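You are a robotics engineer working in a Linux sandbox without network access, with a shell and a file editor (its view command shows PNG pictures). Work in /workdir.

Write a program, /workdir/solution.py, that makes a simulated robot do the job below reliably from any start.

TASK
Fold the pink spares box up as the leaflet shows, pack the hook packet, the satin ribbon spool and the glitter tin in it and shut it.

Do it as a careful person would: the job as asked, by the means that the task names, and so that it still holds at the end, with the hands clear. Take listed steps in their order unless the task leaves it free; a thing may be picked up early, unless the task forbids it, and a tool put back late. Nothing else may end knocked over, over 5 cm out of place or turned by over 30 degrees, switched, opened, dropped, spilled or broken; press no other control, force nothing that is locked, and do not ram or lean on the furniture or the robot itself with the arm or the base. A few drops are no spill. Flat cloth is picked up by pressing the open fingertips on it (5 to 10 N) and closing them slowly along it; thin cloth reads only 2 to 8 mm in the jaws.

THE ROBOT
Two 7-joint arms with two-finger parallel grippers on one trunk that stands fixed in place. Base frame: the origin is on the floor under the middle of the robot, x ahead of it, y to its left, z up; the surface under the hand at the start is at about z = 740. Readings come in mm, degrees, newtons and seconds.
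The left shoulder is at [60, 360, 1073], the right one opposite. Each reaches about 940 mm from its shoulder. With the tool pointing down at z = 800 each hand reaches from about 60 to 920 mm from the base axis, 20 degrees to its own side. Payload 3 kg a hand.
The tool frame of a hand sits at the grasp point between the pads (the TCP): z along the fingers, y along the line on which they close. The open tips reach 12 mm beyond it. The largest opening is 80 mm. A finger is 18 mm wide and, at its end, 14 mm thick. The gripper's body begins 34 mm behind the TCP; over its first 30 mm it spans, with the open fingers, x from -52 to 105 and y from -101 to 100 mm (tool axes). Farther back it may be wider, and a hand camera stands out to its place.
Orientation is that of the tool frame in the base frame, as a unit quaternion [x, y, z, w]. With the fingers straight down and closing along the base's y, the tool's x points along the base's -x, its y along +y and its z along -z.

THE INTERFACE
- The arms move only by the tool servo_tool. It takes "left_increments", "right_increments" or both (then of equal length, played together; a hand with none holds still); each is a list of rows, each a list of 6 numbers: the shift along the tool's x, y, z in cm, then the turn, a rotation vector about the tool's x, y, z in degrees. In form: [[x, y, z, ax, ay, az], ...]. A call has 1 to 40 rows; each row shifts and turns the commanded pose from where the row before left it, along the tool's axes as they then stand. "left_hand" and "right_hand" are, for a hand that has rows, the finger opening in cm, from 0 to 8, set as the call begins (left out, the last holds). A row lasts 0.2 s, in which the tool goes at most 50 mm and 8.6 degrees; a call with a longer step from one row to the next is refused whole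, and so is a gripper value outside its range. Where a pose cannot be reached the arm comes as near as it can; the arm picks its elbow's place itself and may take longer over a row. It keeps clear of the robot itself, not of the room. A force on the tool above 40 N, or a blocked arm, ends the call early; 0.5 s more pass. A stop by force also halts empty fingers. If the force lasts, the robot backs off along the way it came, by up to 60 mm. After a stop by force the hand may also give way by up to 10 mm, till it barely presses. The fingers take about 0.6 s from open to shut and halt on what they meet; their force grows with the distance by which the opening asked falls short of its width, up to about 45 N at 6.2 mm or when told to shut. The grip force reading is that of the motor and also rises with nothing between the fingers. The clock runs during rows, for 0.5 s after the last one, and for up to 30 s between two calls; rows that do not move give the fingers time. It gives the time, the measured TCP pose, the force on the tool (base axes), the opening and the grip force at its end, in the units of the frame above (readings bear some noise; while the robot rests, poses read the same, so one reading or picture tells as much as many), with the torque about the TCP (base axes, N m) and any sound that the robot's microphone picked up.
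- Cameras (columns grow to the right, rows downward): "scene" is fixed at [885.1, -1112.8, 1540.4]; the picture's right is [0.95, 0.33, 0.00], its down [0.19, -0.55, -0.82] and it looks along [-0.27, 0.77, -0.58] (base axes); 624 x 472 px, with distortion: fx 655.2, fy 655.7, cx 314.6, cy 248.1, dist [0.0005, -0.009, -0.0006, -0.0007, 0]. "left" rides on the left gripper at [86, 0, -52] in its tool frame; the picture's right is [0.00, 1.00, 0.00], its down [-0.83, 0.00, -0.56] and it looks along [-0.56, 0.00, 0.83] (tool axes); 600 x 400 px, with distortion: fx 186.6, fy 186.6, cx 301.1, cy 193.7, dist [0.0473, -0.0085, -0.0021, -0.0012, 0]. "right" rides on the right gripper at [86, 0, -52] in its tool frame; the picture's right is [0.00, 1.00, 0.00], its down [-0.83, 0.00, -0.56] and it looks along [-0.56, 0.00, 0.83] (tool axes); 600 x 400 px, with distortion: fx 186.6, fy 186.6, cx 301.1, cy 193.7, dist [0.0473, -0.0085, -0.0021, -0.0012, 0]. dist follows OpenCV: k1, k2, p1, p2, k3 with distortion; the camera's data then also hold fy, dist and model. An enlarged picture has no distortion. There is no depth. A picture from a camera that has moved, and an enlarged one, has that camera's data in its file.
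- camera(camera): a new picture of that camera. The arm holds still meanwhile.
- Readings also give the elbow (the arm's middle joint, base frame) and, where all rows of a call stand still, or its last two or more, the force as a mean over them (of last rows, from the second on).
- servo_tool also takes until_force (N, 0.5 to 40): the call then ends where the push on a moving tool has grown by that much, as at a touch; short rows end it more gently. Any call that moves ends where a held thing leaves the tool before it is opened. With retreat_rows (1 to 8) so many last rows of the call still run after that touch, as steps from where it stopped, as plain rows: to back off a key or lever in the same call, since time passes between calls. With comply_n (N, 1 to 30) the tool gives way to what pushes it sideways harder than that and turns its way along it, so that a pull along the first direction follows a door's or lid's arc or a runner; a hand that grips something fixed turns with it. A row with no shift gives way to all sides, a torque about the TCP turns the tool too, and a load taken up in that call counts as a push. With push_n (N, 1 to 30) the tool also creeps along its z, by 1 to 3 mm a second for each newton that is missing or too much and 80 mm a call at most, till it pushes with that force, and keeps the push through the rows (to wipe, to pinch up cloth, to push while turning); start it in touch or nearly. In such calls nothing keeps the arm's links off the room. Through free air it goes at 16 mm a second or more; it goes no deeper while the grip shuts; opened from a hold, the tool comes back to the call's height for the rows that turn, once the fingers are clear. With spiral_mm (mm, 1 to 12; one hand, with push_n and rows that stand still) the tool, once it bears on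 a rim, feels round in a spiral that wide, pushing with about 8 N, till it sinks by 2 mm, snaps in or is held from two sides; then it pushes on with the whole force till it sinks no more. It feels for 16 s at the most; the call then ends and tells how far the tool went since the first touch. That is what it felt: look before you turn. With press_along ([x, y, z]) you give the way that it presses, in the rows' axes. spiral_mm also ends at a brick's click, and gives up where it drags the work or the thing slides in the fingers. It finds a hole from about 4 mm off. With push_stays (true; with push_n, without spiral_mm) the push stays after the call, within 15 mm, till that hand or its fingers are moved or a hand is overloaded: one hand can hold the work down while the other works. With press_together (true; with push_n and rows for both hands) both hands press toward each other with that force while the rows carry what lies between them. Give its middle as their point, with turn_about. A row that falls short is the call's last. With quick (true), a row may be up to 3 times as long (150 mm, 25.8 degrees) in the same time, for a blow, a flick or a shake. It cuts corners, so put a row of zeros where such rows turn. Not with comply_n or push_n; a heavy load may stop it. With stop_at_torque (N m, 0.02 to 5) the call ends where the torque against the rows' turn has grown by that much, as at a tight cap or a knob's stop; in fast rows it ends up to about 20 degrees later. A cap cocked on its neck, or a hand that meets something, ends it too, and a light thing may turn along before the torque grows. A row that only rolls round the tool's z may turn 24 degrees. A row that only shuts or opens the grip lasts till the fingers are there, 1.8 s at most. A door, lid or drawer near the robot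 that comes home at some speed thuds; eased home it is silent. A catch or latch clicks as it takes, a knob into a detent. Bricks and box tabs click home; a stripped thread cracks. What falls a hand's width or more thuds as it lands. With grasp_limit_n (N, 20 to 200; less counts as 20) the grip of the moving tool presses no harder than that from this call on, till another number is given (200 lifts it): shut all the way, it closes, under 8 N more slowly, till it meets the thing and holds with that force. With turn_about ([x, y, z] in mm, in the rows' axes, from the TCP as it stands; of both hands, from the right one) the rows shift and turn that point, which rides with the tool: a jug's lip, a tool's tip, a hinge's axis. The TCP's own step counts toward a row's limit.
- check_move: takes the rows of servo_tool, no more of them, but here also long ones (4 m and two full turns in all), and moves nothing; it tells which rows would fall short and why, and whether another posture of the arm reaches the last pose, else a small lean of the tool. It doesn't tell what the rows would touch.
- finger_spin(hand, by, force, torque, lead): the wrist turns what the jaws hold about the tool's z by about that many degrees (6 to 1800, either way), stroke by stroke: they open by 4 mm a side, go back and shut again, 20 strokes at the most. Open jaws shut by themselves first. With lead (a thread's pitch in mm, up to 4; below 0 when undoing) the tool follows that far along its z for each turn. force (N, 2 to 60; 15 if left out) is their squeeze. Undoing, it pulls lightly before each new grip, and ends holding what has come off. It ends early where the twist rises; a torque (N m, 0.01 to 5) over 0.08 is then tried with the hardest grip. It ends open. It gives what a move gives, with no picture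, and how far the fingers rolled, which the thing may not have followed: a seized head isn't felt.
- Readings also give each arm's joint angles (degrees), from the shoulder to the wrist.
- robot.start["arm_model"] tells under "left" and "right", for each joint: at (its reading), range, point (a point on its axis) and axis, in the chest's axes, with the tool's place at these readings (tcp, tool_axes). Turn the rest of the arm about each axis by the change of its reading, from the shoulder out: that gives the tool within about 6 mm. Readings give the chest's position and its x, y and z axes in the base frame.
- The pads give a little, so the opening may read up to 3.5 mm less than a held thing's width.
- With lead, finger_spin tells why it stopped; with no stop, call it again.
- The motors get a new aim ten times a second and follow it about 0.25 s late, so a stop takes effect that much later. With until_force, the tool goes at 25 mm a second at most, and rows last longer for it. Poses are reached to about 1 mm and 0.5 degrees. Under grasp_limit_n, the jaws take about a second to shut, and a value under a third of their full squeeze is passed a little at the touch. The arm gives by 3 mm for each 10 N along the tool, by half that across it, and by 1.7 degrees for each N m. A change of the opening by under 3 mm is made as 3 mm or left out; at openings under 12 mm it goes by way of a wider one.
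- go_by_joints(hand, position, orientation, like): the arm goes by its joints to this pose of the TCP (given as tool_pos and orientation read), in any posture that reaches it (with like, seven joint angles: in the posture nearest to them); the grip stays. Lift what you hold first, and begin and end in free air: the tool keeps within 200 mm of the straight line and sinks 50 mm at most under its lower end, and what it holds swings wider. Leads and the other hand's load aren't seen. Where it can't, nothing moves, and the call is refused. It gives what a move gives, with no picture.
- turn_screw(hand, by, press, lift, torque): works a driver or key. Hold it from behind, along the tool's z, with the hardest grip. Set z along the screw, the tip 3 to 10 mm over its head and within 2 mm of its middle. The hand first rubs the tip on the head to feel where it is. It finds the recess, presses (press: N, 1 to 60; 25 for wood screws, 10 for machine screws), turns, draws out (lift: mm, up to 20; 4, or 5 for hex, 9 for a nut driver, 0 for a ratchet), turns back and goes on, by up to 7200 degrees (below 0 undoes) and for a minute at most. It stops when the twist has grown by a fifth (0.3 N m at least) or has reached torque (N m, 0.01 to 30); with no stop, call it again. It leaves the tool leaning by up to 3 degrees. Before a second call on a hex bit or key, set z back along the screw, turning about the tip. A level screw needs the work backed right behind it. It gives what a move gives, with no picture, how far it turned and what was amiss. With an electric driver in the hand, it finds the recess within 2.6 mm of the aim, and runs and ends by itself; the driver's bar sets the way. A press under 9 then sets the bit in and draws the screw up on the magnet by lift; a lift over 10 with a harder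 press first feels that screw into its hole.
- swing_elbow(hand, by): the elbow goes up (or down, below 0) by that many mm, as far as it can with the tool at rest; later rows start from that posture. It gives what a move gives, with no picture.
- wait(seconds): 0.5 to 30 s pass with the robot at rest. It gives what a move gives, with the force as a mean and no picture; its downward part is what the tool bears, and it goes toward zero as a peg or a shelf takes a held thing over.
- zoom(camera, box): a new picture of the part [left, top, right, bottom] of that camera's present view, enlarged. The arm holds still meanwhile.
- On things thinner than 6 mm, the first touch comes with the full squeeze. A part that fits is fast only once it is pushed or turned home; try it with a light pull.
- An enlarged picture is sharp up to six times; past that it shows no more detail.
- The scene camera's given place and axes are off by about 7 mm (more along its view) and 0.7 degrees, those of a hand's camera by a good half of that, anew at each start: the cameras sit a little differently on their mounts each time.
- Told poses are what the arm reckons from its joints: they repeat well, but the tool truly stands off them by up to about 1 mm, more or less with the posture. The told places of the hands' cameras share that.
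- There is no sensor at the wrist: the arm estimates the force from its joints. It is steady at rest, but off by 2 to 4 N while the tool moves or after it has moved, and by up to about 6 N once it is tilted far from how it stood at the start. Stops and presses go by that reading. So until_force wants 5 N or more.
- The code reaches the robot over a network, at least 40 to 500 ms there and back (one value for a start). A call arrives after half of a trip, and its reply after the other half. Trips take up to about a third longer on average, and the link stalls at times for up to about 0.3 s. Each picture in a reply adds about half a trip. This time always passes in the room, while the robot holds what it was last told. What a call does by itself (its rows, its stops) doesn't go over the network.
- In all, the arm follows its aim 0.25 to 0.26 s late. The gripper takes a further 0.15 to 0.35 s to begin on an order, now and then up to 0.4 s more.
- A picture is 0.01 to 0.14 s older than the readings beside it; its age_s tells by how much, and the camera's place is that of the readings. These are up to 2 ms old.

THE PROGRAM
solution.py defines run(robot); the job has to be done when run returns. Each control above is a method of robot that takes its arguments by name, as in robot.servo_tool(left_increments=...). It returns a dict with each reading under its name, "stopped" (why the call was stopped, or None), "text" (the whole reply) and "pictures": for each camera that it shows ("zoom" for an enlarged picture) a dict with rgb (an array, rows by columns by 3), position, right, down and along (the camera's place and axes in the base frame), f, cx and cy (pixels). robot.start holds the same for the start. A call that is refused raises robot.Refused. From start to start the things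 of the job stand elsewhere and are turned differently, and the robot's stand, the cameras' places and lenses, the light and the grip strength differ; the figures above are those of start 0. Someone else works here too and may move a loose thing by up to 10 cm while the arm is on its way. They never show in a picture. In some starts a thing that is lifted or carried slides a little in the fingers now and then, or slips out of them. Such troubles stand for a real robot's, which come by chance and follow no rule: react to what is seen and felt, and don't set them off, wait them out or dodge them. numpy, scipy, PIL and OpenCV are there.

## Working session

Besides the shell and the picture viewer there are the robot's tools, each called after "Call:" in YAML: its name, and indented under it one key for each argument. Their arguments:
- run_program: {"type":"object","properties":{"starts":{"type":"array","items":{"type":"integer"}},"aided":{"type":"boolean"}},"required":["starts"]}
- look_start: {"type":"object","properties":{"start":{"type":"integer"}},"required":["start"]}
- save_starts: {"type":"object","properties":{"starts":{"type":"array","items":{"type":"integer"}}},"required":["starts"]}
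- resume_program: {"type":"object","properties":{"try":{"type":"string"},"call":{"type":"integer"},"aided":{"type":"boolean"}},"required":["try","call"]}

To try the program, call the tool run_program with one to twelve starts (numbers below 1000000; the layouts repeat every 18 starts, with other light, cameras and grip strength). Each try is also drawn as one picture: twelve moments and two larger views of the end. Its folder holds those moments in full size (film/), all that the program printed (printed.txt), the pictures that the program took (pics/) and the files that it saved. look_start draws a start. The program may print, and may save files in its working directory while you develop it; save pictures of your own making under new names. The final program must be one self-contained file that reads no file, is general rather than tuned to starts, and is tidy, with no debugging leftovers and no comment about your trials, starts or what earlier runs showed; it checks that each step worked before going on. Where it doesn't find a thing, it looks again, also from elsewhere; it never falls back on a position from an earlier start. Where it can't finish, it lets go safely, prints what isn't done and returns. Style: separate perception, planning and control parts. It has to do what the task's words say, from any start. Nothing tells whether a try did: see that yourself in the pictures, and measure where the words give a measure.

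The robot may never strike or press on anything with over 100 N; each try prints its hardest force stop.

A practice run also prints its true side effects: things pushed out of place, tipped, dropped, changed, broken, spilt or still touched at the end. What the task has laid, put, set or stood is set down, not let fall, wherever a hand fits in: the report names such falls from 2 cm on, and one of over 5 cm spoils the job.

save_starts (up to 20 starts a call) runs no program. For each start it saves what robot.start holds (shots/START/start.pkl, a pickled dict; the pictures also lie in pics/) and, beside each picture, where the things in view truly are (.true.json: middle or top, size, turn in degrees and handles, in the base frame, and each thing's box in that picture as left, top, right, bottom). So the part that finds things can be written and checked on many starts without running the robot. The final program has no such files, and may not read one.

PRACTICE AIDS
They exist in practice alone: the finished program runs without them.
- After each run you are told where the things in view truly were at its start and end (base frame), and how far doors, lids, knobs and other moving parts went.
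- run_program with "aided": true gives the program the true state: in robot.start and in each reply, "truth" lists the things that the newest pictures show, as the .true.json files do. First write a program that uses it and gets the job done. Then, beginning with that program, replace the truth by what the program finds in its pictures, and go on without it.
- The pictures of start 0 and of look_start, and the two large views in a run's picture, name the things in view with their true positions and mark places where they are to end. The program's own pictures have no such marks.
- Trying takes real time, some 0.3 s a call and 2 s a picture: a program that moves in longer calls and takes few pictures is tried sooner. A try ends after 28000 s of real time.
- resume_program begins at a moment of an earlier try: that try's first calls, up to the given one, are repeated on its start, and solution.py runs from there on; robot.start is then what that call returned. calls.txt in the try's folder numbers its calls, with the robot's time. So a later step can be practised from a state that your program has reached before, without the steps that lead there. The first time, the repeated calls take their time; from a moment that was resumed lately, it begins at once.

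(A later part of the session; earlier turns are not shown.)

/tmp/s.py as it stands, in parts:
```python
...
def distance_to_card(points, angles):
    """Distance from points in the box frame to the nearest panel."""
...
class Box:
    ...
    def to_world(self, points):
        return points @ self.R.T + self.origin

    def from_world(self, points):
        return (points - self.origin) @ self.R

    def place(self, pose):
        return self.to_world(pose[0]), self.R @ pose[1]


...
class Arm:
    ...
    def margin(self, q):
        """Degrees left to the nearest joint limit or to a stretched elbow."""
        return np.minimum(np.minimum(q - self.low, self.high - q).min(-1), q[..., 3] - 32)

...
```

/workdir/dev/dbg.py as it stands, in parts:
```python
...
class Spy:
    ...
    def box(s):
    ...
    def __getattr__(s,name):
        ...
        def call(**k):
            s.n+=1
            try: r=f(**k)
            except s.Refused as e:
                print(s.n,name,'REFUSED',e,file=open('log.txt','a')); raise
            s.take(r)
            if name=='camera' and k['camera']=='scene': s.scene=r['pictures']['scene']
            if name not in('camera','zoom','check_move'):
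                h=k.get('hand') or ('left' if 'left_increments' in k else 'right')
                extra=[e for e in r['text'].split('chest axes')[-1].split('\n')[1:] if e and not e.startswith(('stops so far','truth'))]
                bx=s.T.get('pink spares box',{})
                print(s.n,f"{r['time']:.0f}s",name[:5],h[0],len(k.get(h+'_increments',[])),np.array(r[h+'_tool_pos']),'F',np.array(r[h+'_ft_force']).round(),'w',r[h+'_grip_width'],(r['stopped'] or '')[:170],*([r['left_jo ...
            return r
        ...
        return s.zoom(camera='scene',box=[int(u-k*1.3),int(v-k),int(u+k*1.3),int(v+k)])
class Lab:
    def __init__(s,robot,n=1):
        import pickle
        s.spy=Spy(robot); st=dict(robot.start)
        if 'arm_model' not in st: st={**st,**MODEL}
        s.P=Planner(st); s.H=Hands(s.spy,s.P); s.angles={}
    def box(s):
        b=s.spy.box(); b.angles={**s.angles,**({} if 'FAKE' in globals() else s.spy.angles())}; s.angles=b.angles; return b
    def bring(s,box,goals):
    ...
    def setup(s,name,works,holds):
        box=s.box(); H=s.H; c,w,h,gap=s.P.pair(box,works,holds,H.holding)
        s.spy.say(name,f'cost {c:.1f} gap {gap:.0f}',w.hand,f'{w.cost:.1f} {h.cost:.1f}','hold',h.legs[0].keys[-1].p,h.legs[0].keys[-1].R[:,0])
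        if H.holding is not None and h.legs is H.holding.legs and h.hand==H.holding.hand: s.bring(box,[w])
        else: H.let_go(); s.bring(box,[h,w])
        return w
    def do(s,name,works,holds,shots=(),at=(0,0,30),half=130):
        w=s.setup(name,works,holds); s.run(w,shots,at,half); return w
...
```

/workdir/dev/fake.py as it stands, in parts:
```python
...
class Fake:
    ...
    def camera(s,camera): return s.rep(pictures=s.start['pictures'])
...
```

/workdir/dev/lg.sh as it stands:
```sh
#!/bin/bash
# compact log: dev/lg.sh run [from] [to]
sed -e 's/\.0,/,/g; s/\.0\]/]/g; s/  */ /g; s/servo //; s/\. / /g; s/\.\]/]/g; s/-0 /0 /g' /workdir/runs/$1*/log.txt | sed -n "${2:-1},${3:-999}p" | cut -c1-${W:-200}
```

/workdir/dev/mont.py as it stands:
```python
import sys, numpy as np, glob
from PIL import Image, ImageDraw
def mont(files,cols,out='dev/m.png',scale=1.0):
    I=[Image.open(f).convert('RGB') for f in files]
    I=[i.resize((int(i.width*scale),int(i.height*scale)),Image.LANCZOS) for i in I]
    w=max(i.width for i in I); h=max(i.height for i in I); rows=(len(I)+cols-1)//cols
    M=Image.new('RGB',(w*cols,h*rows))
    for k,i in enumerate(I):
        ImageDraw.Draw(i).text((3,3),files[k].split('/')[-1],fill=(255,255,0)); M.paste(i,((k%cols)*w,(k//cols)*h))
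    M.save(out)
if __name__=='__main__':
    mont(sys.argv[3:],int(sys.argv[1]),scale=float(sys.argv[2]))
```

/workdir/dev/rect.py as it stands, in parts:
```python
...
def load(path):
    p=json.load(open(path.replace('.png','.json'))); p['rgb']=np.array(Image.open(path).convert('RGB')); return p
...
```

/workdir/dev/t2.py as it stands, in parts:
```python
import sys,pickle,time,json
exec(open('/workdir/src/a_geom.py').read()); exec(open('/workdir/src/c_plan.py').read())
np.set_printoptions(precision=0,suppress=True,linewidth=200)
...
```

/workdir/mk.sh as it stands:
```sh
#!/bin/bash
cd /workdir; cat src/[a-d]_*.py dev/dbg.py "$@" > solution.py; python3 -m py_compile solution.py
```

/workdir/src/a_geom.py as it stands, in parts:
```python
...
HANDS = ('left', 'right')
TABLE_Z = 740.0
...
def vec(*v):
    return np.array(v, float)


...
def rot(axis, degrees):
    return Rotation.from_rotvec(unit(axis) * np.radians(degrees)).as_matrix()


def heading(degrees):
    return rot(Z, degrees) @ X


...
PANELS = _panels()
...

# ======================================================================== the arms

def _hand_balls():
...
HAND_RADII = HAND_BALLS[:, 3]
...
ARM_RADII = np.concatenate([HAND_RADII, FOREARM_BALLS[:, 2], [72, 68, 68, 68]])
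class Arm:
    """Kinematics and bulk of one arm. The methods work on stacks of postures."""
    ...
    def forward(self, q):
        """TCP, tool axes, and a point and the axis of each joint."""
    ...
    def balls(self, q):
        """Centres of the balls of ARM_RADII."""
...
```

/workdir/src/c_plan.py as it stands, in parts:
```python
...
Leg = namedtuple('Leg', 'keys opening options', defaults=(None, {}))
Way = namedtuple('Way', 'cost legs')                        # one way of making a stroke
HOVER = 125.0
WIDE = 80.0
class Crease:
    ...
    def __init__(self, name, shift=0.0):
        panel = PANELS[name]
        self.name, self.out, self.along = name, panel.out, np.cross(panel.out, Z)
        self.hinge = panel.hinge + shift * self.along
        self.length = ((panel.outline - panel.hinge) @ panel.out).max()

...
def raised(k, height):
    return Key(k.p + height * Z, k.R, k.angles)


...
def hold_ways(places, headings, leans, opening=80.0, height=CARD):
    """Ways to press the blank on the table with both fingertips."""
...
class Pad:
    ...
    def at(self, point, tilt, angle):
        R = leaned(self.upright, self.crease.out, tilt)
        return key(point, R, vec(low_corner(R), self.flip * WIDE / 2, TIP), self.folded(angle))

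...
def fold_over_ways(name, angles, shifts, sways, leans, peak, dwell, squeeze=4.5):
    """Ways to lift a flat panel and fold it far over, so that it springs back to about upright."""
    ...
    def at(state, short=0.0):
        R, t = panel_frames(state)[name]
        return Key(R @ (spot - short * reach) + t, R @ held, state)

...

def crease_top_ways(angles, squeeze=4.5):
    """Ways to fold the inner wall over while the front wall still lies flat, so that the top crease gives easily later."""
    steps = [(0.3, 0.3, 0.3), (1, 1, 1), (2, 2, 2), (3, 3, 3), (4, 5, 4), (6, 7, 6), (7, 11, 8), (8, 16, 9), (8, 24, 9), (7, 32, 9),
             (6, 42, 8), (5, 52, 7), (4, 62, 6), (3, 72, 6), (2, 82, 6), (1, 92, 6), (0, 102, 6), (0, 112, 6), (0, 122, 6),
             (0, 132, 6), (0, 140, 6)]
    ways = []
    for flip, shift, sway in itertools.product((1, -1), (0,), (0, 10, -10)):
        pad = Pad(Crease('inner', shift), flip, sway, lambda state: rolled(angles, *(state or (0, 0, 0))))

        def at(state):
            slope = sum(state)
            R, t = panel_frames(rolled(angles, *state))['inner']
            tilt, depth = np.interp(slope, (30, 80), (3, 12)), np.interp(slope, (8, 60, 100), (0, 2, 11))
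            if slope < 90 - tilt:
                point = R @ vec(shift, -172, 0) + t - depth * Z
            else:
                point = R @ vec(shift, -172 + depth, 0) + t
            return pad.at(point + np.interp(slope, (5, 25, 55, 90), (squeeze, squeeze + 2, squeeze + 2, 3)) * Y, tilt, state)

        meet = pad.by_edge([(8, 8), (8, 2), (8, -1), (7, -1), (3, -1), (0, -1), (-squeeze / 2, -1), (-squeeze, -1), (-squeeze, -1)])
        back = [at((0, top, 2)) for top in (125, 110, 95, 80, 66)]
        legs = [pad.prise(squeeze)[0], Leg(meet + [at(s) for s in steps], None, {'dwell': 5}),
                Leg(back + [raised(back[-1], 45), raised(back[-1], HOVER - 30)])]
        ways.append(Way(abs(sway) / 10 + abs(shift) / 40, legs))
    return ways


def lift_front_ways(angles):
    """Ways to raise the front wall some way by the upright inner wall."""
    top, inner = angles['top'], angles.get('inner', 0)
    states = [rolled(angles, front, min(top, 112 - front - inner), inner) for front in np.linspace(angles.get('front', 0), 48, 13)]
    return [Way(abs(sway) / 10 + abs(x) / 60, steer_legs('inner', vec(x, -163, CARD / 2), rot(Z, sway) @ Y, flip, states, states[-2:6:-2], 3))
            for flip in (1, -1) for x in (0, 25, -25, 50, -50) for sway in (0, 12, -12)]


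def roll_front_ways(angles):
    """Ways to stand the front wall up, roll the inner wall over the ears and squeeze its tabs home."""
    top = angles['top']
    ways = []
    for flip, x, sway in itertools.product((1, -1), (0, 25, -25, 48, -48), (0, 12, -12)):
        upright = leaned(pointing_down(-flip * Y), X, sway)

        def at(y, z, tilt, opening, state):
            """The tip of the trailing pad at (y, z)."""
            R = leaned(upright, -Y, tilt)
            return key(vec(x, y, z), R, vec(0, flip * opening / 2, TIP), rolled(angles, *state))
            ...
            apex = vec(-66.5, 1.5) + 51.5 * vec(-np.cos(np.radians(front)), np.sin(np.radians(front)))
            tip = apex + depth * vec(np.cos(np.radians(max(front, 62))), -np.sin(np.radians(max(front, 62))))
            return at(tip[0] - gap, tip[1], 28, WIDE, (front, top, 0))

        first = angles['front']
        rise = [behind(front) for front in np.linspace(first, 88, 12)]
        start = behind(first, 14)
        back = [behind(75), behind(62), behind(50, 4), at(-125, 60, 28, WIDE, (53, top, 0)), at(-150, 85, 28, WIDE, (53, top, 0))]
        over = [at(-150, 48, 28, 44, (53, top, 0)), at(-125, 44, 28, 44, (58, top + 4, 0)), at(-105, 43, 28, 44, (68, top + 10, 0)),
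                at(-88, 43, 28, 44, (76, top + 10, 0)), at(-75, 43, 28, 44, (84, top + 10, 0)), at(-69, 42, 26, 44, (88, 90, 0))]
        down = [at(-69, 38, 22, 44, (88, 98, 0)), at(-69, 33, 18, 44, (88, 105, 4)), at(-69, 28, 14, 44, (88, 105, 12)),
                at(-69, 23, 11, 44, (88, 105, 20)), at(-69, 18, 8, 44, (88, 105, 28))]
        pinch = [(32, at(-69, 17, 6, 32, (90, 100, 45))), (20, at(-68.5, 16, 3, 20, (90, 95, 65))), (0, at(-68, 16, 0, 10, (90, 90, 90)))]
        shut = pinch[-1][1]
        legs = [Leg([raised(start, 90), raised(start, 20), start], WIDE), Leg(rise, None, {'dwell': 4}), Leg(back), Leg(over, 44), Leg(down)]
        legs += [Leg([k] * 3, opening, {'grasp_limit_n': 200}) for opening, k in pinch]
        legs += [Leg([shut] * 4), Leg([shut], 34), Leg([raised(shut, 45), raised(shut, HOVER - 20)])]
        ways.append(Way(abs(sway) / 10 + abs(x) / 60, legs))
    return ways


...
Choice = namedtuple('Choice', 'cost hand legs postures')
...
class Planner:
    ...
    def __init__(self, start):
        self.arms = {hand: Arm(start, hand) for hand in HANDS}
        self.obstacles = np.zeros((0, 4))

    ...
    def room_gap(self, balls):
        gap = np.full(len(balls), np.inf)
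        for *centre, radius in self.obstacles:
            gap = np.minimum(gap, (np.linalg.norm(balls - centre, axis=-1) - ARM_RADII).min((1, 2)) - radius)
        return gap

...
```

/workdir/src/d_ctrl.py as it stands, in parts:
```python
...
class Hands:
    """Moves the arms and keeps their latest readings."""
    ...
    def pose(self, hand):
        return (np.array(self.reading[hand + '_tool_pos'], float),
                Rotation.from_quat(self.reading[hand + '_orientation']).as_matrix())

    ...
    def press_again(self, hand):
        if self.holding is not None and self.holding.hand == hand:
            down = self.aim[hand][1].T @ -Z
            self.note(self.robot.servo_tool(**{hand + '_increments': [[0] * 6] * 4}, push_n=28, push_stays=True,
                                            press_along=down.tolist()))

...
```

```bash
cd /workdir; W=330 dev/lg.sh 033 | sed -e 's/be-=-1//; s/be+=-1//'; python3 dev/mont.py 3 0.7 runs/033_start1/pics/*zoom.png
```

```text
# stopped in row 18 (left hand): the arm was blocked (forearm on something outside); the commanded pose is now the measured one [-29.6, 50.6, 49.9, 115.4, -47.4, 39.1, -110] [49.5, 37.7, 5.7, 117, -8.3, 25.7, 82.8]
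3 128s l 13 [626.9 111.7 788.1] F [-3 1 4] w 2.6 | [546, 89, 742] 68.0  fe+=85 fe-=82 side+=82
4 129s l 1 [627.2 111.5 787.1] F [-1 0 2] w 29.6 | [546, 89, 742] 68.0  fe+=73 fe-=82 side+=82
5 130s l 3 [628.7 116.8 882.3] F [ 1 0 -1] w 29.6 | [546, 89, 742] 68.0  fe+=73 fe-=82 side+=82
6 132s r 5 [389.5 123.4 879.9] F [0 0 -0] w 79.8 | [546, 89, 742] 68.0  fe+=73 fe-=82 side+=82
# top cost 4.7 gap 18 right 1.0 0.5 hold [ 45.3 104 16.6] [ 1 0 -0.2]
7 135s go_by l 0 [ 492.3 299.4 1090.8] F [1 0 1] w 29.6 | [546, 89, 742] 68.0  fe+=73 fe-=82 side+=82 side-=80
8 136s l 2 [ 492.5 299.1 1090.7] F [ 1 0 1] w 29.6 | [546, 89, 742] 68.0  fe+=73 fe-=82 side+=82 side-=80
9 138s go_by r 0 [ 492.6 -299.6 1090.8] F [0 0 1] w 79.8 | [546, 89, 742] 68.0  fe+=73 fe-=82 side+=82 side-=80
10 140s r 2 [ 492.9 -299.6 1090.2] F [0 0 2] w 79.8 | [546, 89, 742] 68.0  fe+=73 fe-=82 side+=82 side-=80
11 142s l 8 [465.7 169.7 881.5] F [2 1 4] w 29.6 | [546, 89, 742] 68.0  fe+=73 fe-=82 side+=82 side-=80
12 145s l 7 [466.1 169 756.6] F [0 2 4] w 79.8 | [547, 89, 741] 68.0  fe+=73 fe-=82 side+=82 side-=80
13 146s l 4 [466.1 169 756.1] F [-7 3 27] w 79.8 | [547, 89, 741] 68.0  fe+=73 fe-=82 side+=82 side-=80
14 150s go_by r 0 [ 648.3 -97.1 1006 ] F [0 0 1] w 79.8 | [547, 89, 741] 68.0  fe+=73 fe-=82 side+=82 side-=80
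15 152s r 6 [683 41.7 880.6] F [0 -1 0] w 79.8 | [547, 89, 741] 68.0  fe+=73 fe-=82 side+=82
16 154s r 4 [679.3 43 777.7] F [-1 1 -0] w 79.8 | [547, 89, 741] 68.0  fe+=73 fe-=82 side+=82
17 161s r 30 [589.7 78.4 788.6] F [0 0 2] w 79.8 | [546, 88, 741] 68.0 fe+=73 fe-=82 side+=82 side-=80 top=16
18 166s wait r 0 [590 78.3 789 ] F [0 0 2] w 79.8 | [547, 88, 741] 68.0 fe+=73 fe-=82 side+=81 side-=80 top=16
20 169s r 9 [639.1 58.5 902.6] F [ 0 0 -0] w 79.8 | [547, 88, 741] 68.0  fe+=73 fe-=82 side+=81 top=16
# lift cost 381.4 gap 136 right 383.9 -2.5 hold [ 45.3 104 16.6] [ 1 0 -0.2]
21 175s go_by r 0 [ 557 95.1 1055.7] F [ 0 -1 0] w 79.8 | [547, 88, 741] 68.0  fe+=73 fe-=82 side+=81 side-=80
22 177s r 9 [636.8 -74.1 813.3] F [-2 0 2] w 79.8 | [547, 88, 741] 68.0  fe-=82 side+=81 side-=80 top=16
23 179s r 6 [643.3 -71.2 813.9] F [-1 0 0] w 33.8 row 1 (row 1: joint 7 at its end (1 is at the shoulder); short by 19.0 mm and 2.0 degrees) | [547, 88, 741] 68.0  fe-=82 side+=81 side-=80 top=16
# LEG FAILED 0
```

View /workdir/dev/m.png

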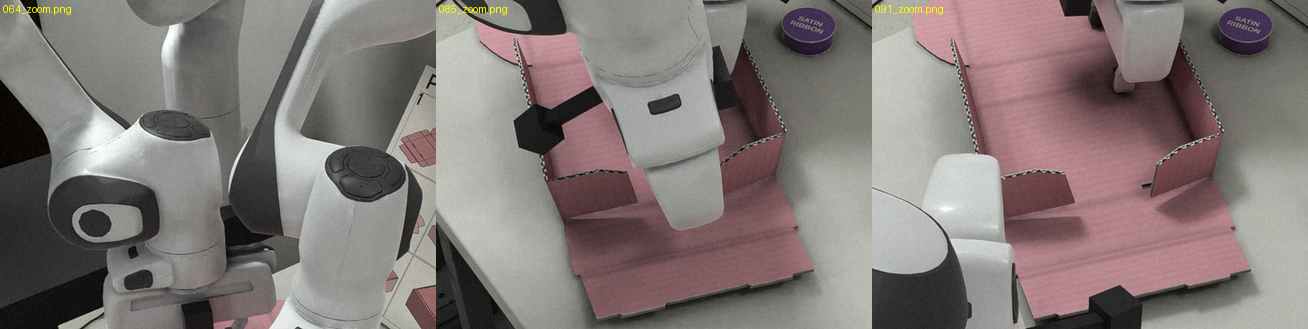

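```bash
cd /workdir; python3 - <<'E'
import pickle,json
exec(open('src/a_geom.py').read())
np.set_printoptions(precision=0,suppress=True,linewidth=200)
s=pickle.load(open('shots/1/start.pkl','rb'))
A={h:Arm(s,h) for h in HANDS}
ql=vec(-29.6, 50.6, 49.9, 115.4, -47.4, 39.1, -110); qr=vec(49.5, 37.7, 5.7, 117, -8.3, 25.7, 82.8)
bl=A['left'].balls(ql[None])[0]; br=A['right'].balls(qr[None])[0]
print(A['left'].forward(ql[None])[2][0]); print(np.c_[bl,ARM_RADII][len(HAND_RADII):])
d=np.linalg.norm(bl[:,None]-br,axis=2)-ARM_RADII[:,None]-ARM_RADII; i,j=np.unravel_index(d.argmin(),d.shape); print(d.min(),i,j,len(HAND_RADII))
for t in json.load(open('shots/1/pics/000_scene.true.json'))['things']:
    if 'leaflet' in t['name']: print(t)
E
```

```text
[[  60.  360. 1073.]
 [  60.  360. 1073.]
 [ 272.  481. 1274.]
 [ 333.  443. 1233.]
 [ 552.  231.  985.]
 [ 552.  231.  985.]
 [ 605.  150.  886.]]
[[ 571.  247.  982.   52.]
 [ 538.  218.  988.   55.]
 [ 499.  184.  995.   53.]
 [ 485.  223. 1033.   52.]
 [ 473.  267. 1074.   54.]
 [ 463.  312. 1116.   58.]
 [ 530.  266. 1028.   50.]
 [ 459.  368. 1159.   60.]
 [ 440.  406. 1202.   58.]
 [ 333.  443. 1233.   72.]
 [ 102.  384. 1113.   68.]
 [ 166.  420. 1173.   68.]
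 [ 230.  457. 1233.   68.]]
26.996190927764417 34 31 32
{'name': 'box leaflet', 'centre': [590.0, 434.0, 873.0], 'size': [420.0, 193.0, 265.0], 'yaw': 0.0, 'tilt': 0, 'foot_top_z': [740.0, 1005.0], 'box': [350, 48, 642, 330]}
```

View /workdir/runs/032_start1/film/11_124s.png

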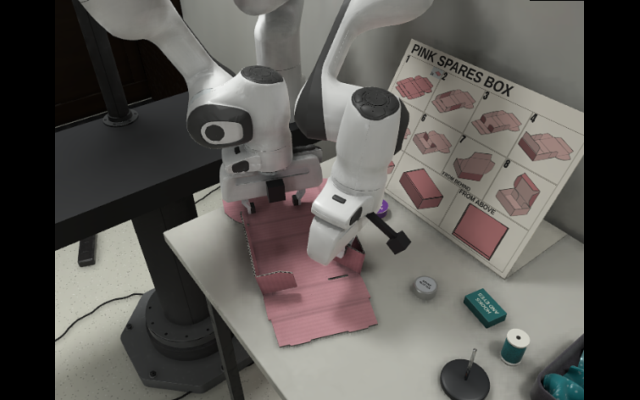

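```bash
cd /workdir; python3 - <<'E'
s=open('src/a_geom.py').read()
s=s.replace('''# ======================================================================== the arms
''','''class Block:
    """A cuboid in the room that the arms have to keep off."""

    def __init__(self, centre, axes, size):
        self.centre, self.axes, self.half = centre, axes, vec(*size) / 2

    def distance(self, points):
        excess = np.abs((points - self.centre) @ self.axes) - self.half
        return np.linalg.norm(np.maximum(excess, 0), axis=-1) + np.minimum(excess.max(-1), 0)


def leaflet_blocks(foot, yaw):
    """The leaflet on its stand, from the middle of its foot and the way along it, and the wall at its back."""
    level = rot(Z, yaw)
    board = level @ rot(X, 63)
    return [Block(foot + 148 * board[:, 1], board, (420, 297, 6)), Block(foot + level @ vec(0, 400, 500), level, (3000, 400, 2000))]


# ======================================================================== the arms
''')
open('src/a_geom.py','w').write(s)
s=open('src/c_plan.py').read()
s=s.replace("self.obstacles = np.zeros((0, 4))","self.obstacles = []")
s=s.replace('''        for *centre, radius in self.obstacles:
            gap = np.minimum(gap, (np.linalg.norm(balls - centre, axis=-1) - ARM_RADII).min((1, 2)) - radius)''','''        for block in self.obstacles:
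            gap = np.minimum(gap, (block.distance(balls) - ARM_RADII).min((1, 2)))''')
s=s.replace('''        self.length = ((panel.outline - panel.hinge) @ panel.out).max()''','''        self.length = ((PANELS['inner' if name == 'top' else name].outline - panel.hinge) @ panel.out).max()''')
a=s.index('def crease_top_ways'); b=s.index('def lift_front_ways')
s=s[:a]+s[b:]
open('src/c_plan.py','w').write(s)
s=open('dev/dbg.py').read()
s=s.replace("s.H=Hands(s.spy,s.P); s.angles={}","""s.H=Hands(s.spy,s.P); s.angles={}
        t=s.spy.T.get('box leaflet') or {'centre':[590,434,873],'yaw':0}
        s.P.obstacles=leaflet_blocks(vec(*t['centre'][:2],TABLE_Z)-96*heading(t['yaw']+90),t['yaw'])""")
open('dev/dbg.py','w').write(s)
E
cat > dev/x6.py <<'E'
def run(robot):
  try:
    L=Lab(robot); A=lambda: dict(L.box().angles); H=L.H
    L.spy.camera(camera='scene')
    L.angles={'side+':81,'side-':80,'front ear-':82,'front ear+':73}
    base=hold_ways([(x,104) for x in(-52,0,52)],(90,270),(0,10,-10))
    L.do('top',fold_over_ways('top',A(),(0,),(0,10,-10),(12,),146,5),base,shots=(1,2),at=(0,-60,30))
    L.do('lift',lift_front_ways(A()),base,shots=(2,),at=(0,-60,30))
    L.do('roll',roll_front_ways(A()),base,shots=(1,3,4,8,10),at=(0,-60,30))
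  except SystemExit: pass
E
./mk.sh dev/x6.py; python3 dev/fake.py 1; head -12 runs/033*/calls.txt; python3 - <<'E'
import json
for n in range(18):
    T={t['name']:t for t in json.load(open(f'/workdir/shots/{n}/pics/000_scene.true.json'))['things']}
    t=T.get('box leaflet'); print(n,t and (t['centre'],t['yaw'],t['size']))
E
```

```text
ok 68 s
# top cost 3.3 gap 22 right 1.4 0.5 hold [ 45.3 104.   16.6] [ 1.  -0.  -0.2]
# lift cost -1.4 gap 36 right 1.1 -2.5 hold [ 45.3 104.   16.6] [ 1.  -0.  -0.2]
# roll cost 104.5 gap 28 right 106.9 -2.5 hold [ 45.3 104.   16.6] [ 1.  -0.  -0.2]

1 4.2 s go_by_joints
2 6.2 s servo_tool
3 8.3 s servo_tool
4 10.0 s servo_tool
5 12.7 s servo_tool
6 14.4 s servo_tool
7 19.5 s servo_tool
8 24.8 s servo_tool
9 31.5 s wait
10 34.7 s servo_tool
11 36.4 s servo_tool
12 38.3 s servo_tool
0 ([763.0, 119.0, 873.0], -43.0, [420.0, 193.0, 265.0])
1 ([590.0, 434.0, 873.0], 0.0, [420.0, 193.0, 265.0])
2 ([795.0, 101.0, 873.0], -45.0, [420.0, 193.0, 265.0])
3 ([759.0, 66.0, 873.0], -45.0, [420.0, 193.0, 265.0])
4 None
5 ([590.0, 534.0, 873.0], 0.0, [420.0, 193.0, 265.0])
6 None
7 None
8 None
9 None
10 ([865.0, 31.0, 873.0], -45.0, [420.0, 193.0, 265.0])
11 ([865.0, 172.0, 873.0], -45.0, [420.0, 193.0, 265.0])
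12 ([805.0, 17.0, 873.0], -46.0, [420.0, 193.0, 265.0])
13 ([865.0, 102.0, 873.0], -45.0, [420.0, 193.0, 265.0])
14 ([816.0, 8.0, 873.0], -47.0, [420.0, 193.0, 265.0])
15 None
16 None
17 ([865.0, 172.0, 873.0], -45.0, [420.0, 193.0, 265.0])
```

```bash
cd /workdir; sed -n '43,50p' runs/033*/calls.txt; cat > dev/why.py <<'E'
def why(P,box,ch):
    arm=P.arms[ch.hand]; keys=[(i,k) for i,l in enumerate(ch.legs) for k in l.keys]; B=arm.balls(ch.postures)
    out=[]
    for (i,k),b,q in zip(keys,B,ch.postures):
        loc=box.from_world(b[:len(HAND_RADII)]); d=distance_to_card(loc,k.angles or box.angles)-HAND_RADII
        out.append((d.min(),i,d.argmin(),loc[d.argmin()].round(),{n:round(v) for n,v in (k.angles or {}).items() if n in('front','top','back','lid')}))
    m=min(out,key=lambda o:o[0]); miss=np.linalg.norm(arm.forward(ch.postures)[0]-box.to_world(np.array([k.p for _,k in keys])),axis=1).max()
    return f'card {m[0]:.0f} leg {m[1]} ball {m[2]} at {m[3]} {m[4]} table {(B[...,2]-ARM_RADII).min()-740:.0f} margin {arm.margin(ch.postures).min():.0f} room {P.room_gap(B[None])[0]:.0f} miss {miss:.0f}'
E
python3 - <<'E'
s=open('/workdir/dev/dbg.py').read()
s=s.replace("class Lab:",open('/workdir/dev/why.py').read()+"class Lab:")
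s=s.replace("h.legs[0].keys[-1].R[:,0])","h.legs[0].keys[-1].R[:,0],why(s.P,box,w) if w.cost>5 else '')")
open('/workdir/dev/dbg.py','w').write(s)
E
./mk.sh dev/x6.py; python3 dev/fake.py 1
```

```text
43 123.7 s servo_tool
44 123.9 s camera
45 124.2 s zoom
46 127.7 s servo_tool
47 129.0 s servo_tool
48 130.3 s servo_tool
49 132.2 s servo_tool
50 135.1 s go_by_joints
ok 68 s
# top cost 3.3 gap 22 right 1.4 0.5 hold [ 45.3 104.   16.6] [ 1.  -0.  -0.2] 
# lift cost -1.4 gap 36 right 1.1 -2.5 hold [ 45.3 104.   16.6] [ 1.  -0.  -0.2] 
# roll cost 104.5 gap 28 right 106.9 -2.5 hold [ 45.3 104.   16.6] [ 1.  -0.  -0.2] card -7 leg 1 ball 4 at [ -25. -112.   91.] {'top': 71, 'front': 28} table 37 margin 31 room 253 miss 0
```

```bash
cd /workdir; sed -i "s/    top = angles\['top'\]$/    top = 95/; s/(58, top + 4, 0)/(58, top, 0)/; s/top + 10, 0)/top, 0)/g" src/c_plan.py; ./mk.sh dev/x6.py; python3 dev/fake.py 1
```

```text
ok 68 s
# top cost 3.3 gap 22 right 1.4 0.5 hold [ 45.3 104.   16.6] [ 1.  -0.  -0.2] 
# lift cost -1.4 gap 36 right 1.1 -2.5 hold [ 45.3 104.   16.6] [ 1.  -0.  -0.2] 
# roll cost -0.9 gap 28 right 1.5 -2.5 hold [ 45.3 104.   16.6] [ 1.  -0.  -0.2] 
```

Call:
resume_program:
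  try: "033_start1"
  call: 49
  aided: true

```text
start 1: the program ran to its end; ended at 222 s after 45 calls; force stops 1, the hardest at 59 N; side effects: spares box is still touched; spares box lid is still touched; picture: runs/034_start1/film.png
truly, at the start (base frame, mm): pink spares box middle [542.0, 85.0, 741.0], turned 68.0 degrees; hook packet middle [822.0, 257.0, 749.0], turned 169.0 degrees; pink spares box inside top [540.0, 85.0, 743.0], turned 68.0 degrees; satin ribbon spool middle [524.0, 282.0, 749.0], turned 26.0 degrees; glitter tin middle [732.0, 210.0, 749.0], turned 6.0 degrees; box leaflet middle [590.0, 434.0, 873.0], turned 0.0 degrees; pink spares box left side middle [500.0, -20.0, 741.0], turned to -0.0 degrees (shut 90.0, open 0.0); pink spares box left front ear middle [586.0, -54.0, 741.0], turned to -0.0 degrees (shut 90.0, open 0.0); pink spares box left back ear middle [415.0, 15.0, 741.0], turned to 0.0 degrees (shut 90.0, open 0.0); pink spares box front wall middle [627.0, 50.0, 741.0], turned to -0.0 degrees (shut 90.0, open 0.0); pink spares box wall top middle [654.0, 39.0, 741.0], turned to -0.0 degrees (shut 90.0, open 0.0); pink spares box inner wall middle [680.0, 29.0, 741.0], turned to -0.0 degrees (shut 90.0, open 0.0); pink spares box back wall middle [456.0, 119.0, 741.0], turned to -0.0 degrees (shut 90.0, open 0.0); pink spares box left lid wing middle [335.0, 59.0, 741.0], turned to 0.0 degrees (shut 90.0, open 0.0); pink spares box lid middle [375.0, 151.0, 741.0], turned to -0.0 degrees (shut 90.0, open 0.0); pink spares box right side middle [583.0, 189.0, 741.0], turned to -0.0 degrees (shut 90.0, open 0.0)
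truly, at the end (base frame, mm): pink spares box middle [550.0, 93.0, 741.0], turned 69.0 degrees; hook packet middle [822.0, 257.0, 749.0], turned 169.0 degrees; pink spares box inside top [549.0, 94.0, 743.0], turned 69.0 degrees; glitter tin middle [732.0, 210.0, 749.0], turned 6.0 degrees; pink spares box back wall middle [464.0, 127.0, 741.0], turned to 0.0 degrees (shut 90.0, open 0.0); pink spares box left back ear middle [431.0, 42.0, 766.0], turned to -1.1 degrees (shut 90.0, open 0.0); pink spares box lid middle [383.0, 159.0, 741.0], turned to 0.0 degrees (shut 90.0, open 0.0); pink spares box inner wall middle [621.0, 66.0, 797.0], turned to 79.3 degrees (shut 90.0, open 0.0); pink spares box left lid wing middle [344.0, 66.0, 742.0], turned to 0.4 degrees (shut 90.0, open 0.0); pink spares box right front ear middle [636.0, 126.0, 771.0], turned to 80.2 degrees (shut 90.0, open 0.0); pink spares box wall top middle [643.0, 57.0, 785.0], turned to 29.0 degrees (shut 90.0, open 0.0); pink spares box left side middle [517.0, 9.0, 767.0], turned to 79.7 degrees (shut 90.0, open 0.0); pink spares box front wall middle [627.0, 63.0, 762.0], turned to 51.1 degrees (shut 90.0, open 0.0); pink spares box right side middle [583.0, 178.0, 767.0], turned to 81.1 degrees (shut 90.0, open 0.0); pink spares box right back ear middle [498.0, 211.0, 767.0], turned to -0.4 degrees (shut 90.0, open 0.0); pink spares box left front ear middle [590.0, 11.0, 772.0], turned to 82.2 degrees (shut 90.0, open 0.0)
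truly, parts that move: pink spares box left side turns from 90 (shut) to 0 (open) degrees: -0 at the start, -0 to 87.6 on the way, 79.7 at the end; pink spares box left front ear turns from 90 (shut) to 0 (open) degrees: -0 at the start, -0 to 95.6 on the way, 82.2 at the end; pink spares box left back ear turns from 90 (shut) to 0 (open) degrees: 0 at the start, -1.2 to 0 on the way, -1.1 at the end; pink spares box front wall turns from 90 (shut) to 0 (open) degrees: -0 at the start, -0 to 91.3 on the way, 51.1 at the end; pink spares box wall top turns from 90 (shut) to 0 (open) degrees: -0 at the start, -0 to 58.1 on the way, 29 at the end; pink spares box inner wall turns from 90 (shut) to 0 (open) degrees: -0 at the start, -0 to 134.7 on the way, 79.3 at the end; pink spares box back wall turns from 90 (shut) to 0 (open) degrees: -0 at the start, -0.2 to 2.4 on the way, 0 at the end; pink spares box left lid wing turns from 90 (shut) to 0 (open) degrees: 0 at the start, 0 to 0.4 on the way, 0.4 at the end
```

```bash
cd /workdir; W=330 dev/lg.sh 034 | sed -e 's/be-=-1//; s/be+=-1//' | tail -n +9; python3 dev/mont.py 4 0.55 runs/034_start1/pics/*zoom.png
```

```text
9 153s l 22 [667.1 35.7 758 ] F [16 -4 1] w 80.1 | [546, 92, 741] 69.0  front=2 fe+=73 fe-=82 side-=80
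11 159s l 23 [587.2 66.1 788.3] F [ 3 -2 4] w 80.1 | [546, 92, 741] 69.0  front=4 fe+=79 fe-=82 inner=134 side+=82 side-=80 top=17
12 164s wait r 0 [432.7 87.4 756 ] F [-6 -3 26] w 79.8 | [546, 92, 741] 69.0  front=4 fe+=79 fe-=82 inner=135 side+=82 side-=80 top=17
14 167s l 9 [632.2 48.8 896 ] F [0 1 2] w 79.8 | [546, 92, 741] 69.0  fe+=73 fe-=82 inner=78 side-=80 top=8
# lift cost -1.0 gap 33 left 1.5 -2.5 hold [-45.3 104 16.6] [-1 0 -0.2] 
15 170s go_by l 0 [592.4 67.1 993.9] F [0 2 2] w 79.8 | [546, 92, 741] 69.0  fe-=82 side+=81 side-=80
16 172s l 5 [685.3 92.3 875.5] F [0 0 2] w 79.8 | [546, 92, 741] 69.0  fe+=73 inner=78 side-=80 top=8
17 174s l 4 [683.2 92.7 780.7] F [-1 0 1] w 33.8 | [546, 92, 741] 69.0  fe+=73 fe-=82 inner=78 side+=81 side-=80 top=8
18 176s l 1 [682.5 92.4 780.3] F [-3 0 3] w 2.9 | [546, 92, 741] 69.0  fe+=73 fe-=82 inner=79 side+=81 side-=80 top=7
19 179s l 12 [652.3 104.7 820.4] F [ 6 -4 -1] w 2.9 | [547, 93, 744] 69.0 2 back=2  front=38 fe+=73 fe-=82 inner=65 side+=78 side-=80 top=8
20 182s wait r 0 [433.4 87.6 756.1] F [-5 -2 28] w 79.6 | [547, 93, 744] 69.0 2 back=2  front=38 fe+=73 fe-=82 inner=64 side+=78 side-=80 top=8
22 184s l 3 [661.2 101.7 805.4] F [-2 2 1] w 2.9 | [547, 93, 743] 69.0 1  front=25 fe+=73 fe-=82 inner=78 side+=78 side-=80 top=8
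23 185s l 1 [660.9 101.5 805.2] F [-2 1 2] w 29.6 | [547, 93, 741] 69.0  front=18 fe+=78 fe-=82 inner=78 side+=78 side-=80 top=8
24 186s l 3 [648.6 106 897.5] F [-2 2 1] w 29.9 | [547, 93, 741] 69.0  front=18 fe+=73 inner=78 side-=80 top=8
# roll cost 1.1 gap 31 left 3.6 -2.5 hold [-45.3 104 16.6] [-1 0 -0.2] 
25 190s go_by l 0 [623.3 171.9 999.8] F [2 1 1] w 29.9 | [547, 93, 741] 69.0  front=18 fe-=82 side+=78 side-=80
26 191s l 5 [654.4 105.1 870.5] F [1 1 2] w 29.9 | [547, 93, 741] 69.0  front=18 fe+=73 inner=78 side+=78 side-=80 top=8
27 193s l 4 [654.8 104.9 780 ] F [0 1 3] w 80.1 | [547, 93, 741] 69.0  front=16 fe+=73 fe-=82 inner=80 side+=78 side-=80 top=8
28 196s l 12 [602.6 125.2 812.4] F [ 7 -3 2] w 80.1 | [547, 93, 742] 69.0  front=87 fe+=96 fe-=89 inner=74 side+=74 side-=78 top=7
29 201s wait r 0 [433.6 87.7 756 ] F [-4 -2 27] w 79.8 | [547, 93, 742] 69.0  front=87 fe+=96 fe-=89 inner=74 side+=74 side-=78 top=7
31 203s l 6 [677.4 96.4 854.3] F [1 1 1] w 80.1 | [547, 93, 741] 69.0  front=48 fe+=74 fe-=82 inner=74 side-=78 top=7
32 205s l 7 [616.4 120.3 802.7] F [ 3 -1 3] w 43.9 | [547, 93, 741] 69.0  front=91 fe+=114 fe-=96 inner=81 side+=77 side-=78 top=9
34 207s l 5 [617.7 121.7 803.8] F [1 2 4] w 58.5 stopped in row 5 (left hand): the force on the tool passed its limit at 59 N (the readings are from after the stop); the commanded pose is now the measured one [17.6, 39.9, 3.1, 99.6, 11.1, 56.9, -96.3] [43.6, 36.6, 5.8, 123.6, 1.2, 10.3, -22.2] | [543, 95, 741] 70.0  front=
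35 209s r 4 [434.8 88.2 756.1] F [-7 -9 29] w 79.3 | [545, 94, 741] 69.0  front=83 fe+=88 fe-=88 inner=91 side+=79 side-=80 top=9
36 211s l 7 [610.2 121.2 772.7] F [0 4 3] w 48.9 | [546, 94, 741] 69.0  front=89 fe+=90 fe-=90 inner=119 side+=85 side-=85 top=12
38 212s l 3 [613.2 119.5 769.5] F [-8 4 5] w 38.0 | [549, 93, 741] 68.0  front=90 fe+=90 fe-=90 inner=123 side+=85 side-=85 top=15
39 214s l 3 [619.4 117 768.8] F [-3 -1 1] w 27.8 | [551, 92, 742] 68.0  front=90 fe+=90 fe-=90 inner=127 side+=86 side-=86 top=26
40 216s l 3 [625.9 115.8 768.9] F [5 2 2] w 12.0 | [551, 93, 742] 68.0  front=90 fe+=90 fe-=90 inner=123 side+=87 side-=87 top=51
41 218s l 4 [626.8 116.1 769.2] F [8 3 2] w 8.8 | [550, 93, 742] 69.0 1  front=90 fe+=90 fe-=90 inner=121 side+=88 side-=88 top=58
43 220s l 1 [626 115.9 769.5] F [-1 3 1] w 34.3 | [550, 93, 741] 69.0  front=90 fe+=90 fe-=90 inner=116 side+=88 side-=88 top=44
44 222s l 4 [622.8 116.6 873.6] F [ 0 -1 1] w 33.8 | [550, 93, 741] 69.0  front=51 fe+=80 inner=79 side+=81 side-=80 top=29
```

View /workdir/dev/m.png

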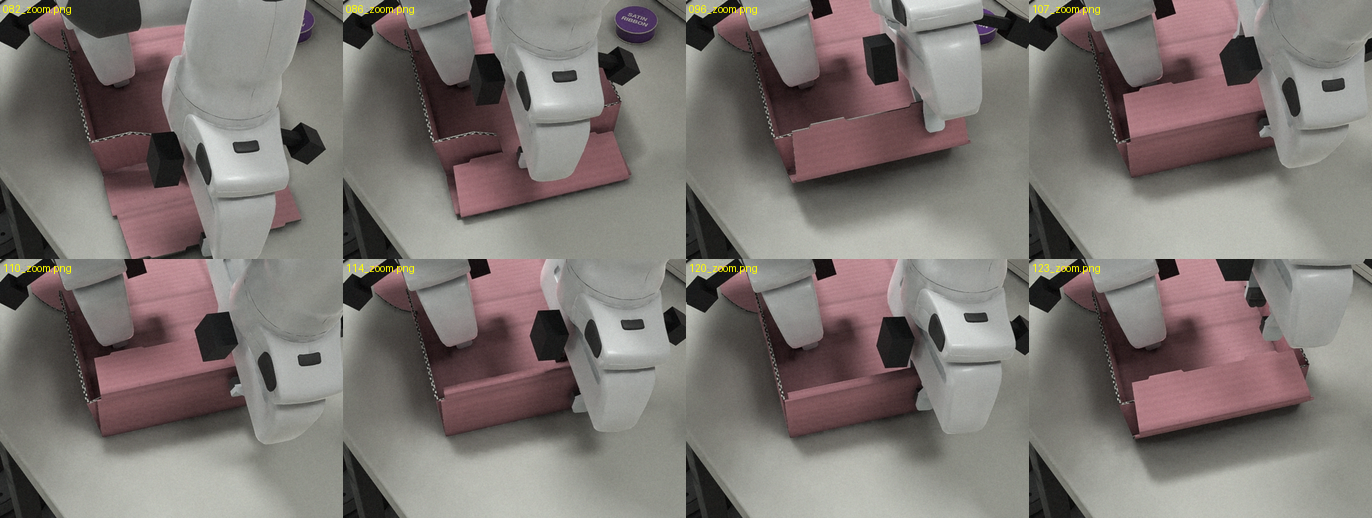

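```bash
cd /workdir; python3 - <<'E'
s=open('src/c_plan.py').read()
a=s.index("        over = [at(-150, 48"); b=s.index("        ways.append(Way(abs(sway) / 10 + abs(x) / 60, legs))")
s=s[:a]+'''        over = [at(-150, 50, 28, 44, (53, top, 0)), at(-125, 46, 28, 44, (58, top, 0)), at(-105, 45, 28, 44, (66, top, 0)),
                at(-90, 44, 28, 44, (73, top, 0)), at(-80, 42, 26, 44, (78, top, 0))]
        down = [at(-79, 38, 22, 44, (78, 105, 0)), at(-78, 34, 19, 44, (78, 105, 8)), at(-77, 30, 16, 44, (78, 105, 16)),
                at(-75, 26, 13, 44, (80, 105, 22)), at(-73, 22, 11, 44, (82, 105, 26)), at(-71, 19, 8, 44, (85, 105, 30))]
        pinch = [(32, at(-70, 18, 6, 32, (90, 100, 45))), (20, at(-69.5, 18, 3, 20, (90, 95, 65))), (12, at(-69, 18, 0, 12, (90, 90, 90)))]
        shut = pinch[-1][1]
        legs = [Leg([raised(start, 90), raised(start, 20), start], WIDE), Leg(rise, None, {'dwell': 4}), Leg(back), Leg(over, 44), Leg(down)]
        legs += [Leg([k] * 2, opening, {'grasp_limit_n': 200}) for opening, k in pinch]
        press = [at(-69, z, 0, 12, (90, 90, 90))._replace(angles={}) for z in (15, 12, 9, 7, 5, 3, 2, 2)]
        legs += [Leg(press), Leg(press[-1:], 0), Leg([press[-1]], 34), Leg([shut, raised(shut, 45), raised(shut, HOVER - 20)])]
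'''+s[b:]
open('src/c_plan.py','w').write(s)
s=open('dev/dbg.py').read()
s=s.replace("*[str(v)[:120] for kk,v in r.items() if 'out of reach' in kk],","*[kk[:8]+':'+str(v)[:120] for kk,v in r.items() if 'out of reach' in kk or 'sound' in kk or 'hear' in kk],")
open('dev/dbg.py','w').write(s)
E
cat > dev/x6.py <<'E'
def run(robot):
  try:
    L=Lab(robot); A=lambda: dict(L.box().angles); H=L.H
    L.spy.camera(camera='scene')
    L.angles={'side+':81,'side-':80,'front ear-':82,'front ear+':73,'front':48,'top':7,'inner':74}
    H.holding=Choice(0,'right',None,None); H.press_again('right')
    box=L.box(); p,R=H.pose('left')
    w=min(roll_front_ways(A()),key=lambda w:np.linalg.norm(box.place(w.legs[2].keys[-1])[0]-p)+100*np.abs(box.place(w.legs[2].keys[-1])[1]-R).sum())
    L.run(Choice(0,'left',w.legs[3:],None),shots=(1,5,8),at=(0,-60,30))
  except SystemExit: pass
E
./mk.sh dev/x6.py; sed -n '78,82p' runs/034*/calls.txt
```

```text
78 201.1 s wait
79 201.3 s zoom
80 203.3 s servo_tool
81 205.4 s servo_tool
82 205.6 s zoom
```

Call:
resume_program:
  try: "034_start1"
  call: 80
  aided: true

```text
start 1: the program ran to its end; ended at 213 s after 7 calls; force stops 2, the hardest at 52 N; side effects: spares box is still touched; spares box inner is still touched; spares box lid is still touched; picture: runs/035_start1/film.png
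truly, at the start (base frame, mm): pink spares box middle [542.0, 85.0, 741.0], turned 68.0 degrees; hook packet middle [822.0, 257.0, 749.0], turned 169.0 degrees; pink spares box inside top [540.0, 85.0, 743.0], turned 68.0 degrees; satin ribbon spool middle [524.0, 282.0, 749.0], turned 26.0 degrees; glitter tin middle [732.0, 210.0, 749.0], turned 6.0 degrees; box leaflet middle [590.0, 434.0, 873.0], turned 0.0 degrees; pink spares box left side middle [500.0, -20.0, 741.0], turned to -0.0 degrees (shut 90.0, open 0.0); pink spares box left front ear middle [586.0, -54.0, 741.0], turned to -0.0 degrees (shut 90.0, open 0.0); pink spares box left back ear middle [415.0, 15.0, 741.0], turned to 0.0 degrees (shut 90.0, open 0.0); pink spares box front wall middle [627.0, 50.0, 741.0], turned to -0.0 degrees (shut 90.0, open 0.0); pink spares box wall top middle [654.0, 39.0, 741.0], turned to -0.0 degrees (shut 90.0, open 0.0); pink spares box inner wall middle [680.0, 29.0, 741.0], turned to -0.0 degrees (shut 90.0, open 0.0); pink spares box back wall middle [456.0, 119.0, 741.0], turned to -0.0 degrees (shut 90.0, open 0.0); pink spares box left lid wing middle [335.0, 59.0, 741.0], turned to 0.0 degrees (shut 90.0, open 0.0); pink spares box lid middle [375.0, 151.0, 741.0], turned to -0.0 degrees (shut 90.0, open 0.0); pink spares box right side middle [583.0, 189.0, 741.0], turned to -0.0 degrees (shut 90.0, open 0.0)
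truly, at the end (base frame, mm): pink spares box middle [546.0, 95.0, 741.0], turned 70.0 degrees; hook packet middle [822.0, 257.0, 749.0], turned 169.0 degrees; pink spares box inside top [545.0, 96.0, 743.0], turned 70.0 degrees; satin ribbon spool middle [524.0, 282.0, 749.0], turned 26.0 degrees; glitter tin middle [732.0, 210.0, 749.0], turned 6.0 degrees; pink spares box right front ear middle [627.0, 131.0, 771.0], turned to 89.1 degrees (shut 90.0, open 0.0); pink spares box back wall middle [460.0, 127.0, 741.0], turned to 0.0 degrees (shut 90.0, open 0.0); pink spares box left back ear middle [429.0, 41.0, 767.0], turned to -1.1 degrees (shut 90.0, open 0.0); pink spares box wall top middle [610.0, 71.0, 796.0], turned to 9.9 degrees (shut 90.0, open 0.0); pink spares box inner wall middle [587.0, 80.0, 792.0], turned to 98.9 degrees (shut 90.0, open 0.0); pink spares box front wall middle [610.0, 72.0, 767.0], turned to 87.6 degrees (shut 90.0, open 0.0); pink spares box right side middle [577.0, 180.0, 767.0], turned to 81.2 degrees (shut 90.0, open 0.0); pink spares box lid middle [378.0, 157.0, 741.0], turned to 0.0 degrees (shut 90.0, open 0.0); pink spares box left lid wing middle [340.0, 63.0, 742.0], turned to 0.4 degrees (shut 90.0, open 0.0); pink spares box left side middle [515.0, 10.0, 767.0], turned to 81.2 degrees (shut 90.0, open 0.0); pink spares box left front ear middle [585.0, 15.0, 771.0], turned to 89.1 degrees (shut 90.0, open 0.0)
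truly, parts that move: pink spares box left side turns from 90 (shut) to 0 (open) degrees: -0 at the start, -0 to 81.2 on the way, 81.2 at the end; pink spares box left front ear turns from 90 (shut) to 0 (open) degrees: -0 at the start, -0 to 97.9 on the way, 89.1 at the end; pink spares box left back ear turns from 90 (shut) to 0 (open) degrees: 0 at the start, -1.2 to 0 on the way, -1.1 at the end; pink spares box front wall turns from 90 (shut) to 0 (open) degrees: -0 at the start, -0 to 90.4 on the way, 87.6 at the end; pink spares box wall top turns from 90 (shut) to 0 (open) degrees: -0 at the start, -0 to 17.2 on the way, 9.9 at the end; pink spares box inner wall turns from 90 (shut) to 0 (open) degrees: -0 at the start, -0 to 134.7 on the way, 98.9 at the end; pink spares box back wall turns from 90 (shut) to 0 (open) degrees: -0 at the start, -0.2 to 2.4 on the way, 0 at the end; pink spares box left lid wing turns from 90 (shut) to 0 (open) degrees: 0 at the start, 0 to 0.4 on the way, 0.4 at the end
```

```bash
cd /workdir; W=400 dev/lg.sh 035 | sed -e 's/be-=-1//; s/be+=-1//; s/(the readings.*measured one//'; python3 dev/mont.py 2 0.9 runs/035_start1/pics/*zoom.png
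```

```text
2 205s r 4 [433.5 87.9 756 ] F [-4 -2 27] w 79.8 | [547, 93, 741] 69.0  front=48 fe+=74 fe-=82 inner=74 side-=78 top=7
3 207s l 6 [626.7 117.1 803.7] F [ 3 -3 6] w 43.9 | [547, 93, 741] 69.0  front=90 fe+=116 fe-=98 inner=80 side+=76 side-=78 top=9
4 209s l 6 [624.4 119.9 806.6] F [1 3 4] w 44.2 stopped in row 5 (left hand): the force on the tool passed its limit at 52 N  [17.4, 40.1, 3.3, 98.8, 11.1, 56.4, -96.4] [43.6, 36.6, 5.8, 123.7, 1.2, 10.3, -22.2] | [545, 95, 741] 70.0  front=88 fe+=99 fe-=89 inner=85 side+=79 side-=79 top=10
5 210s r 4 [434.6 87.9 755.8] F [-7 -9 28] w 79.6 | [545, 95, 741] 70.0  front=88 fe+=98 fe-=89 inner=86 side+=79 side-=79 top=10
6 212s l 8 [622.5 119.1 798.4] F [2 1 4] w 47.3 stopped in row 8 (left hand): the force on the tool passed its limit at 47 N  [16.7, 40, 4.2, 100.7, 11.1, 53.2, -97] [43.6, 36.7, 5.8, 123.5, 1.1, 10.4, -22] | [546, 95, 741] 70.0  front=88 fe+=89 fe-=89 inner=100 side+=81 side-=81 top=10
# LEG FAILED 1
```

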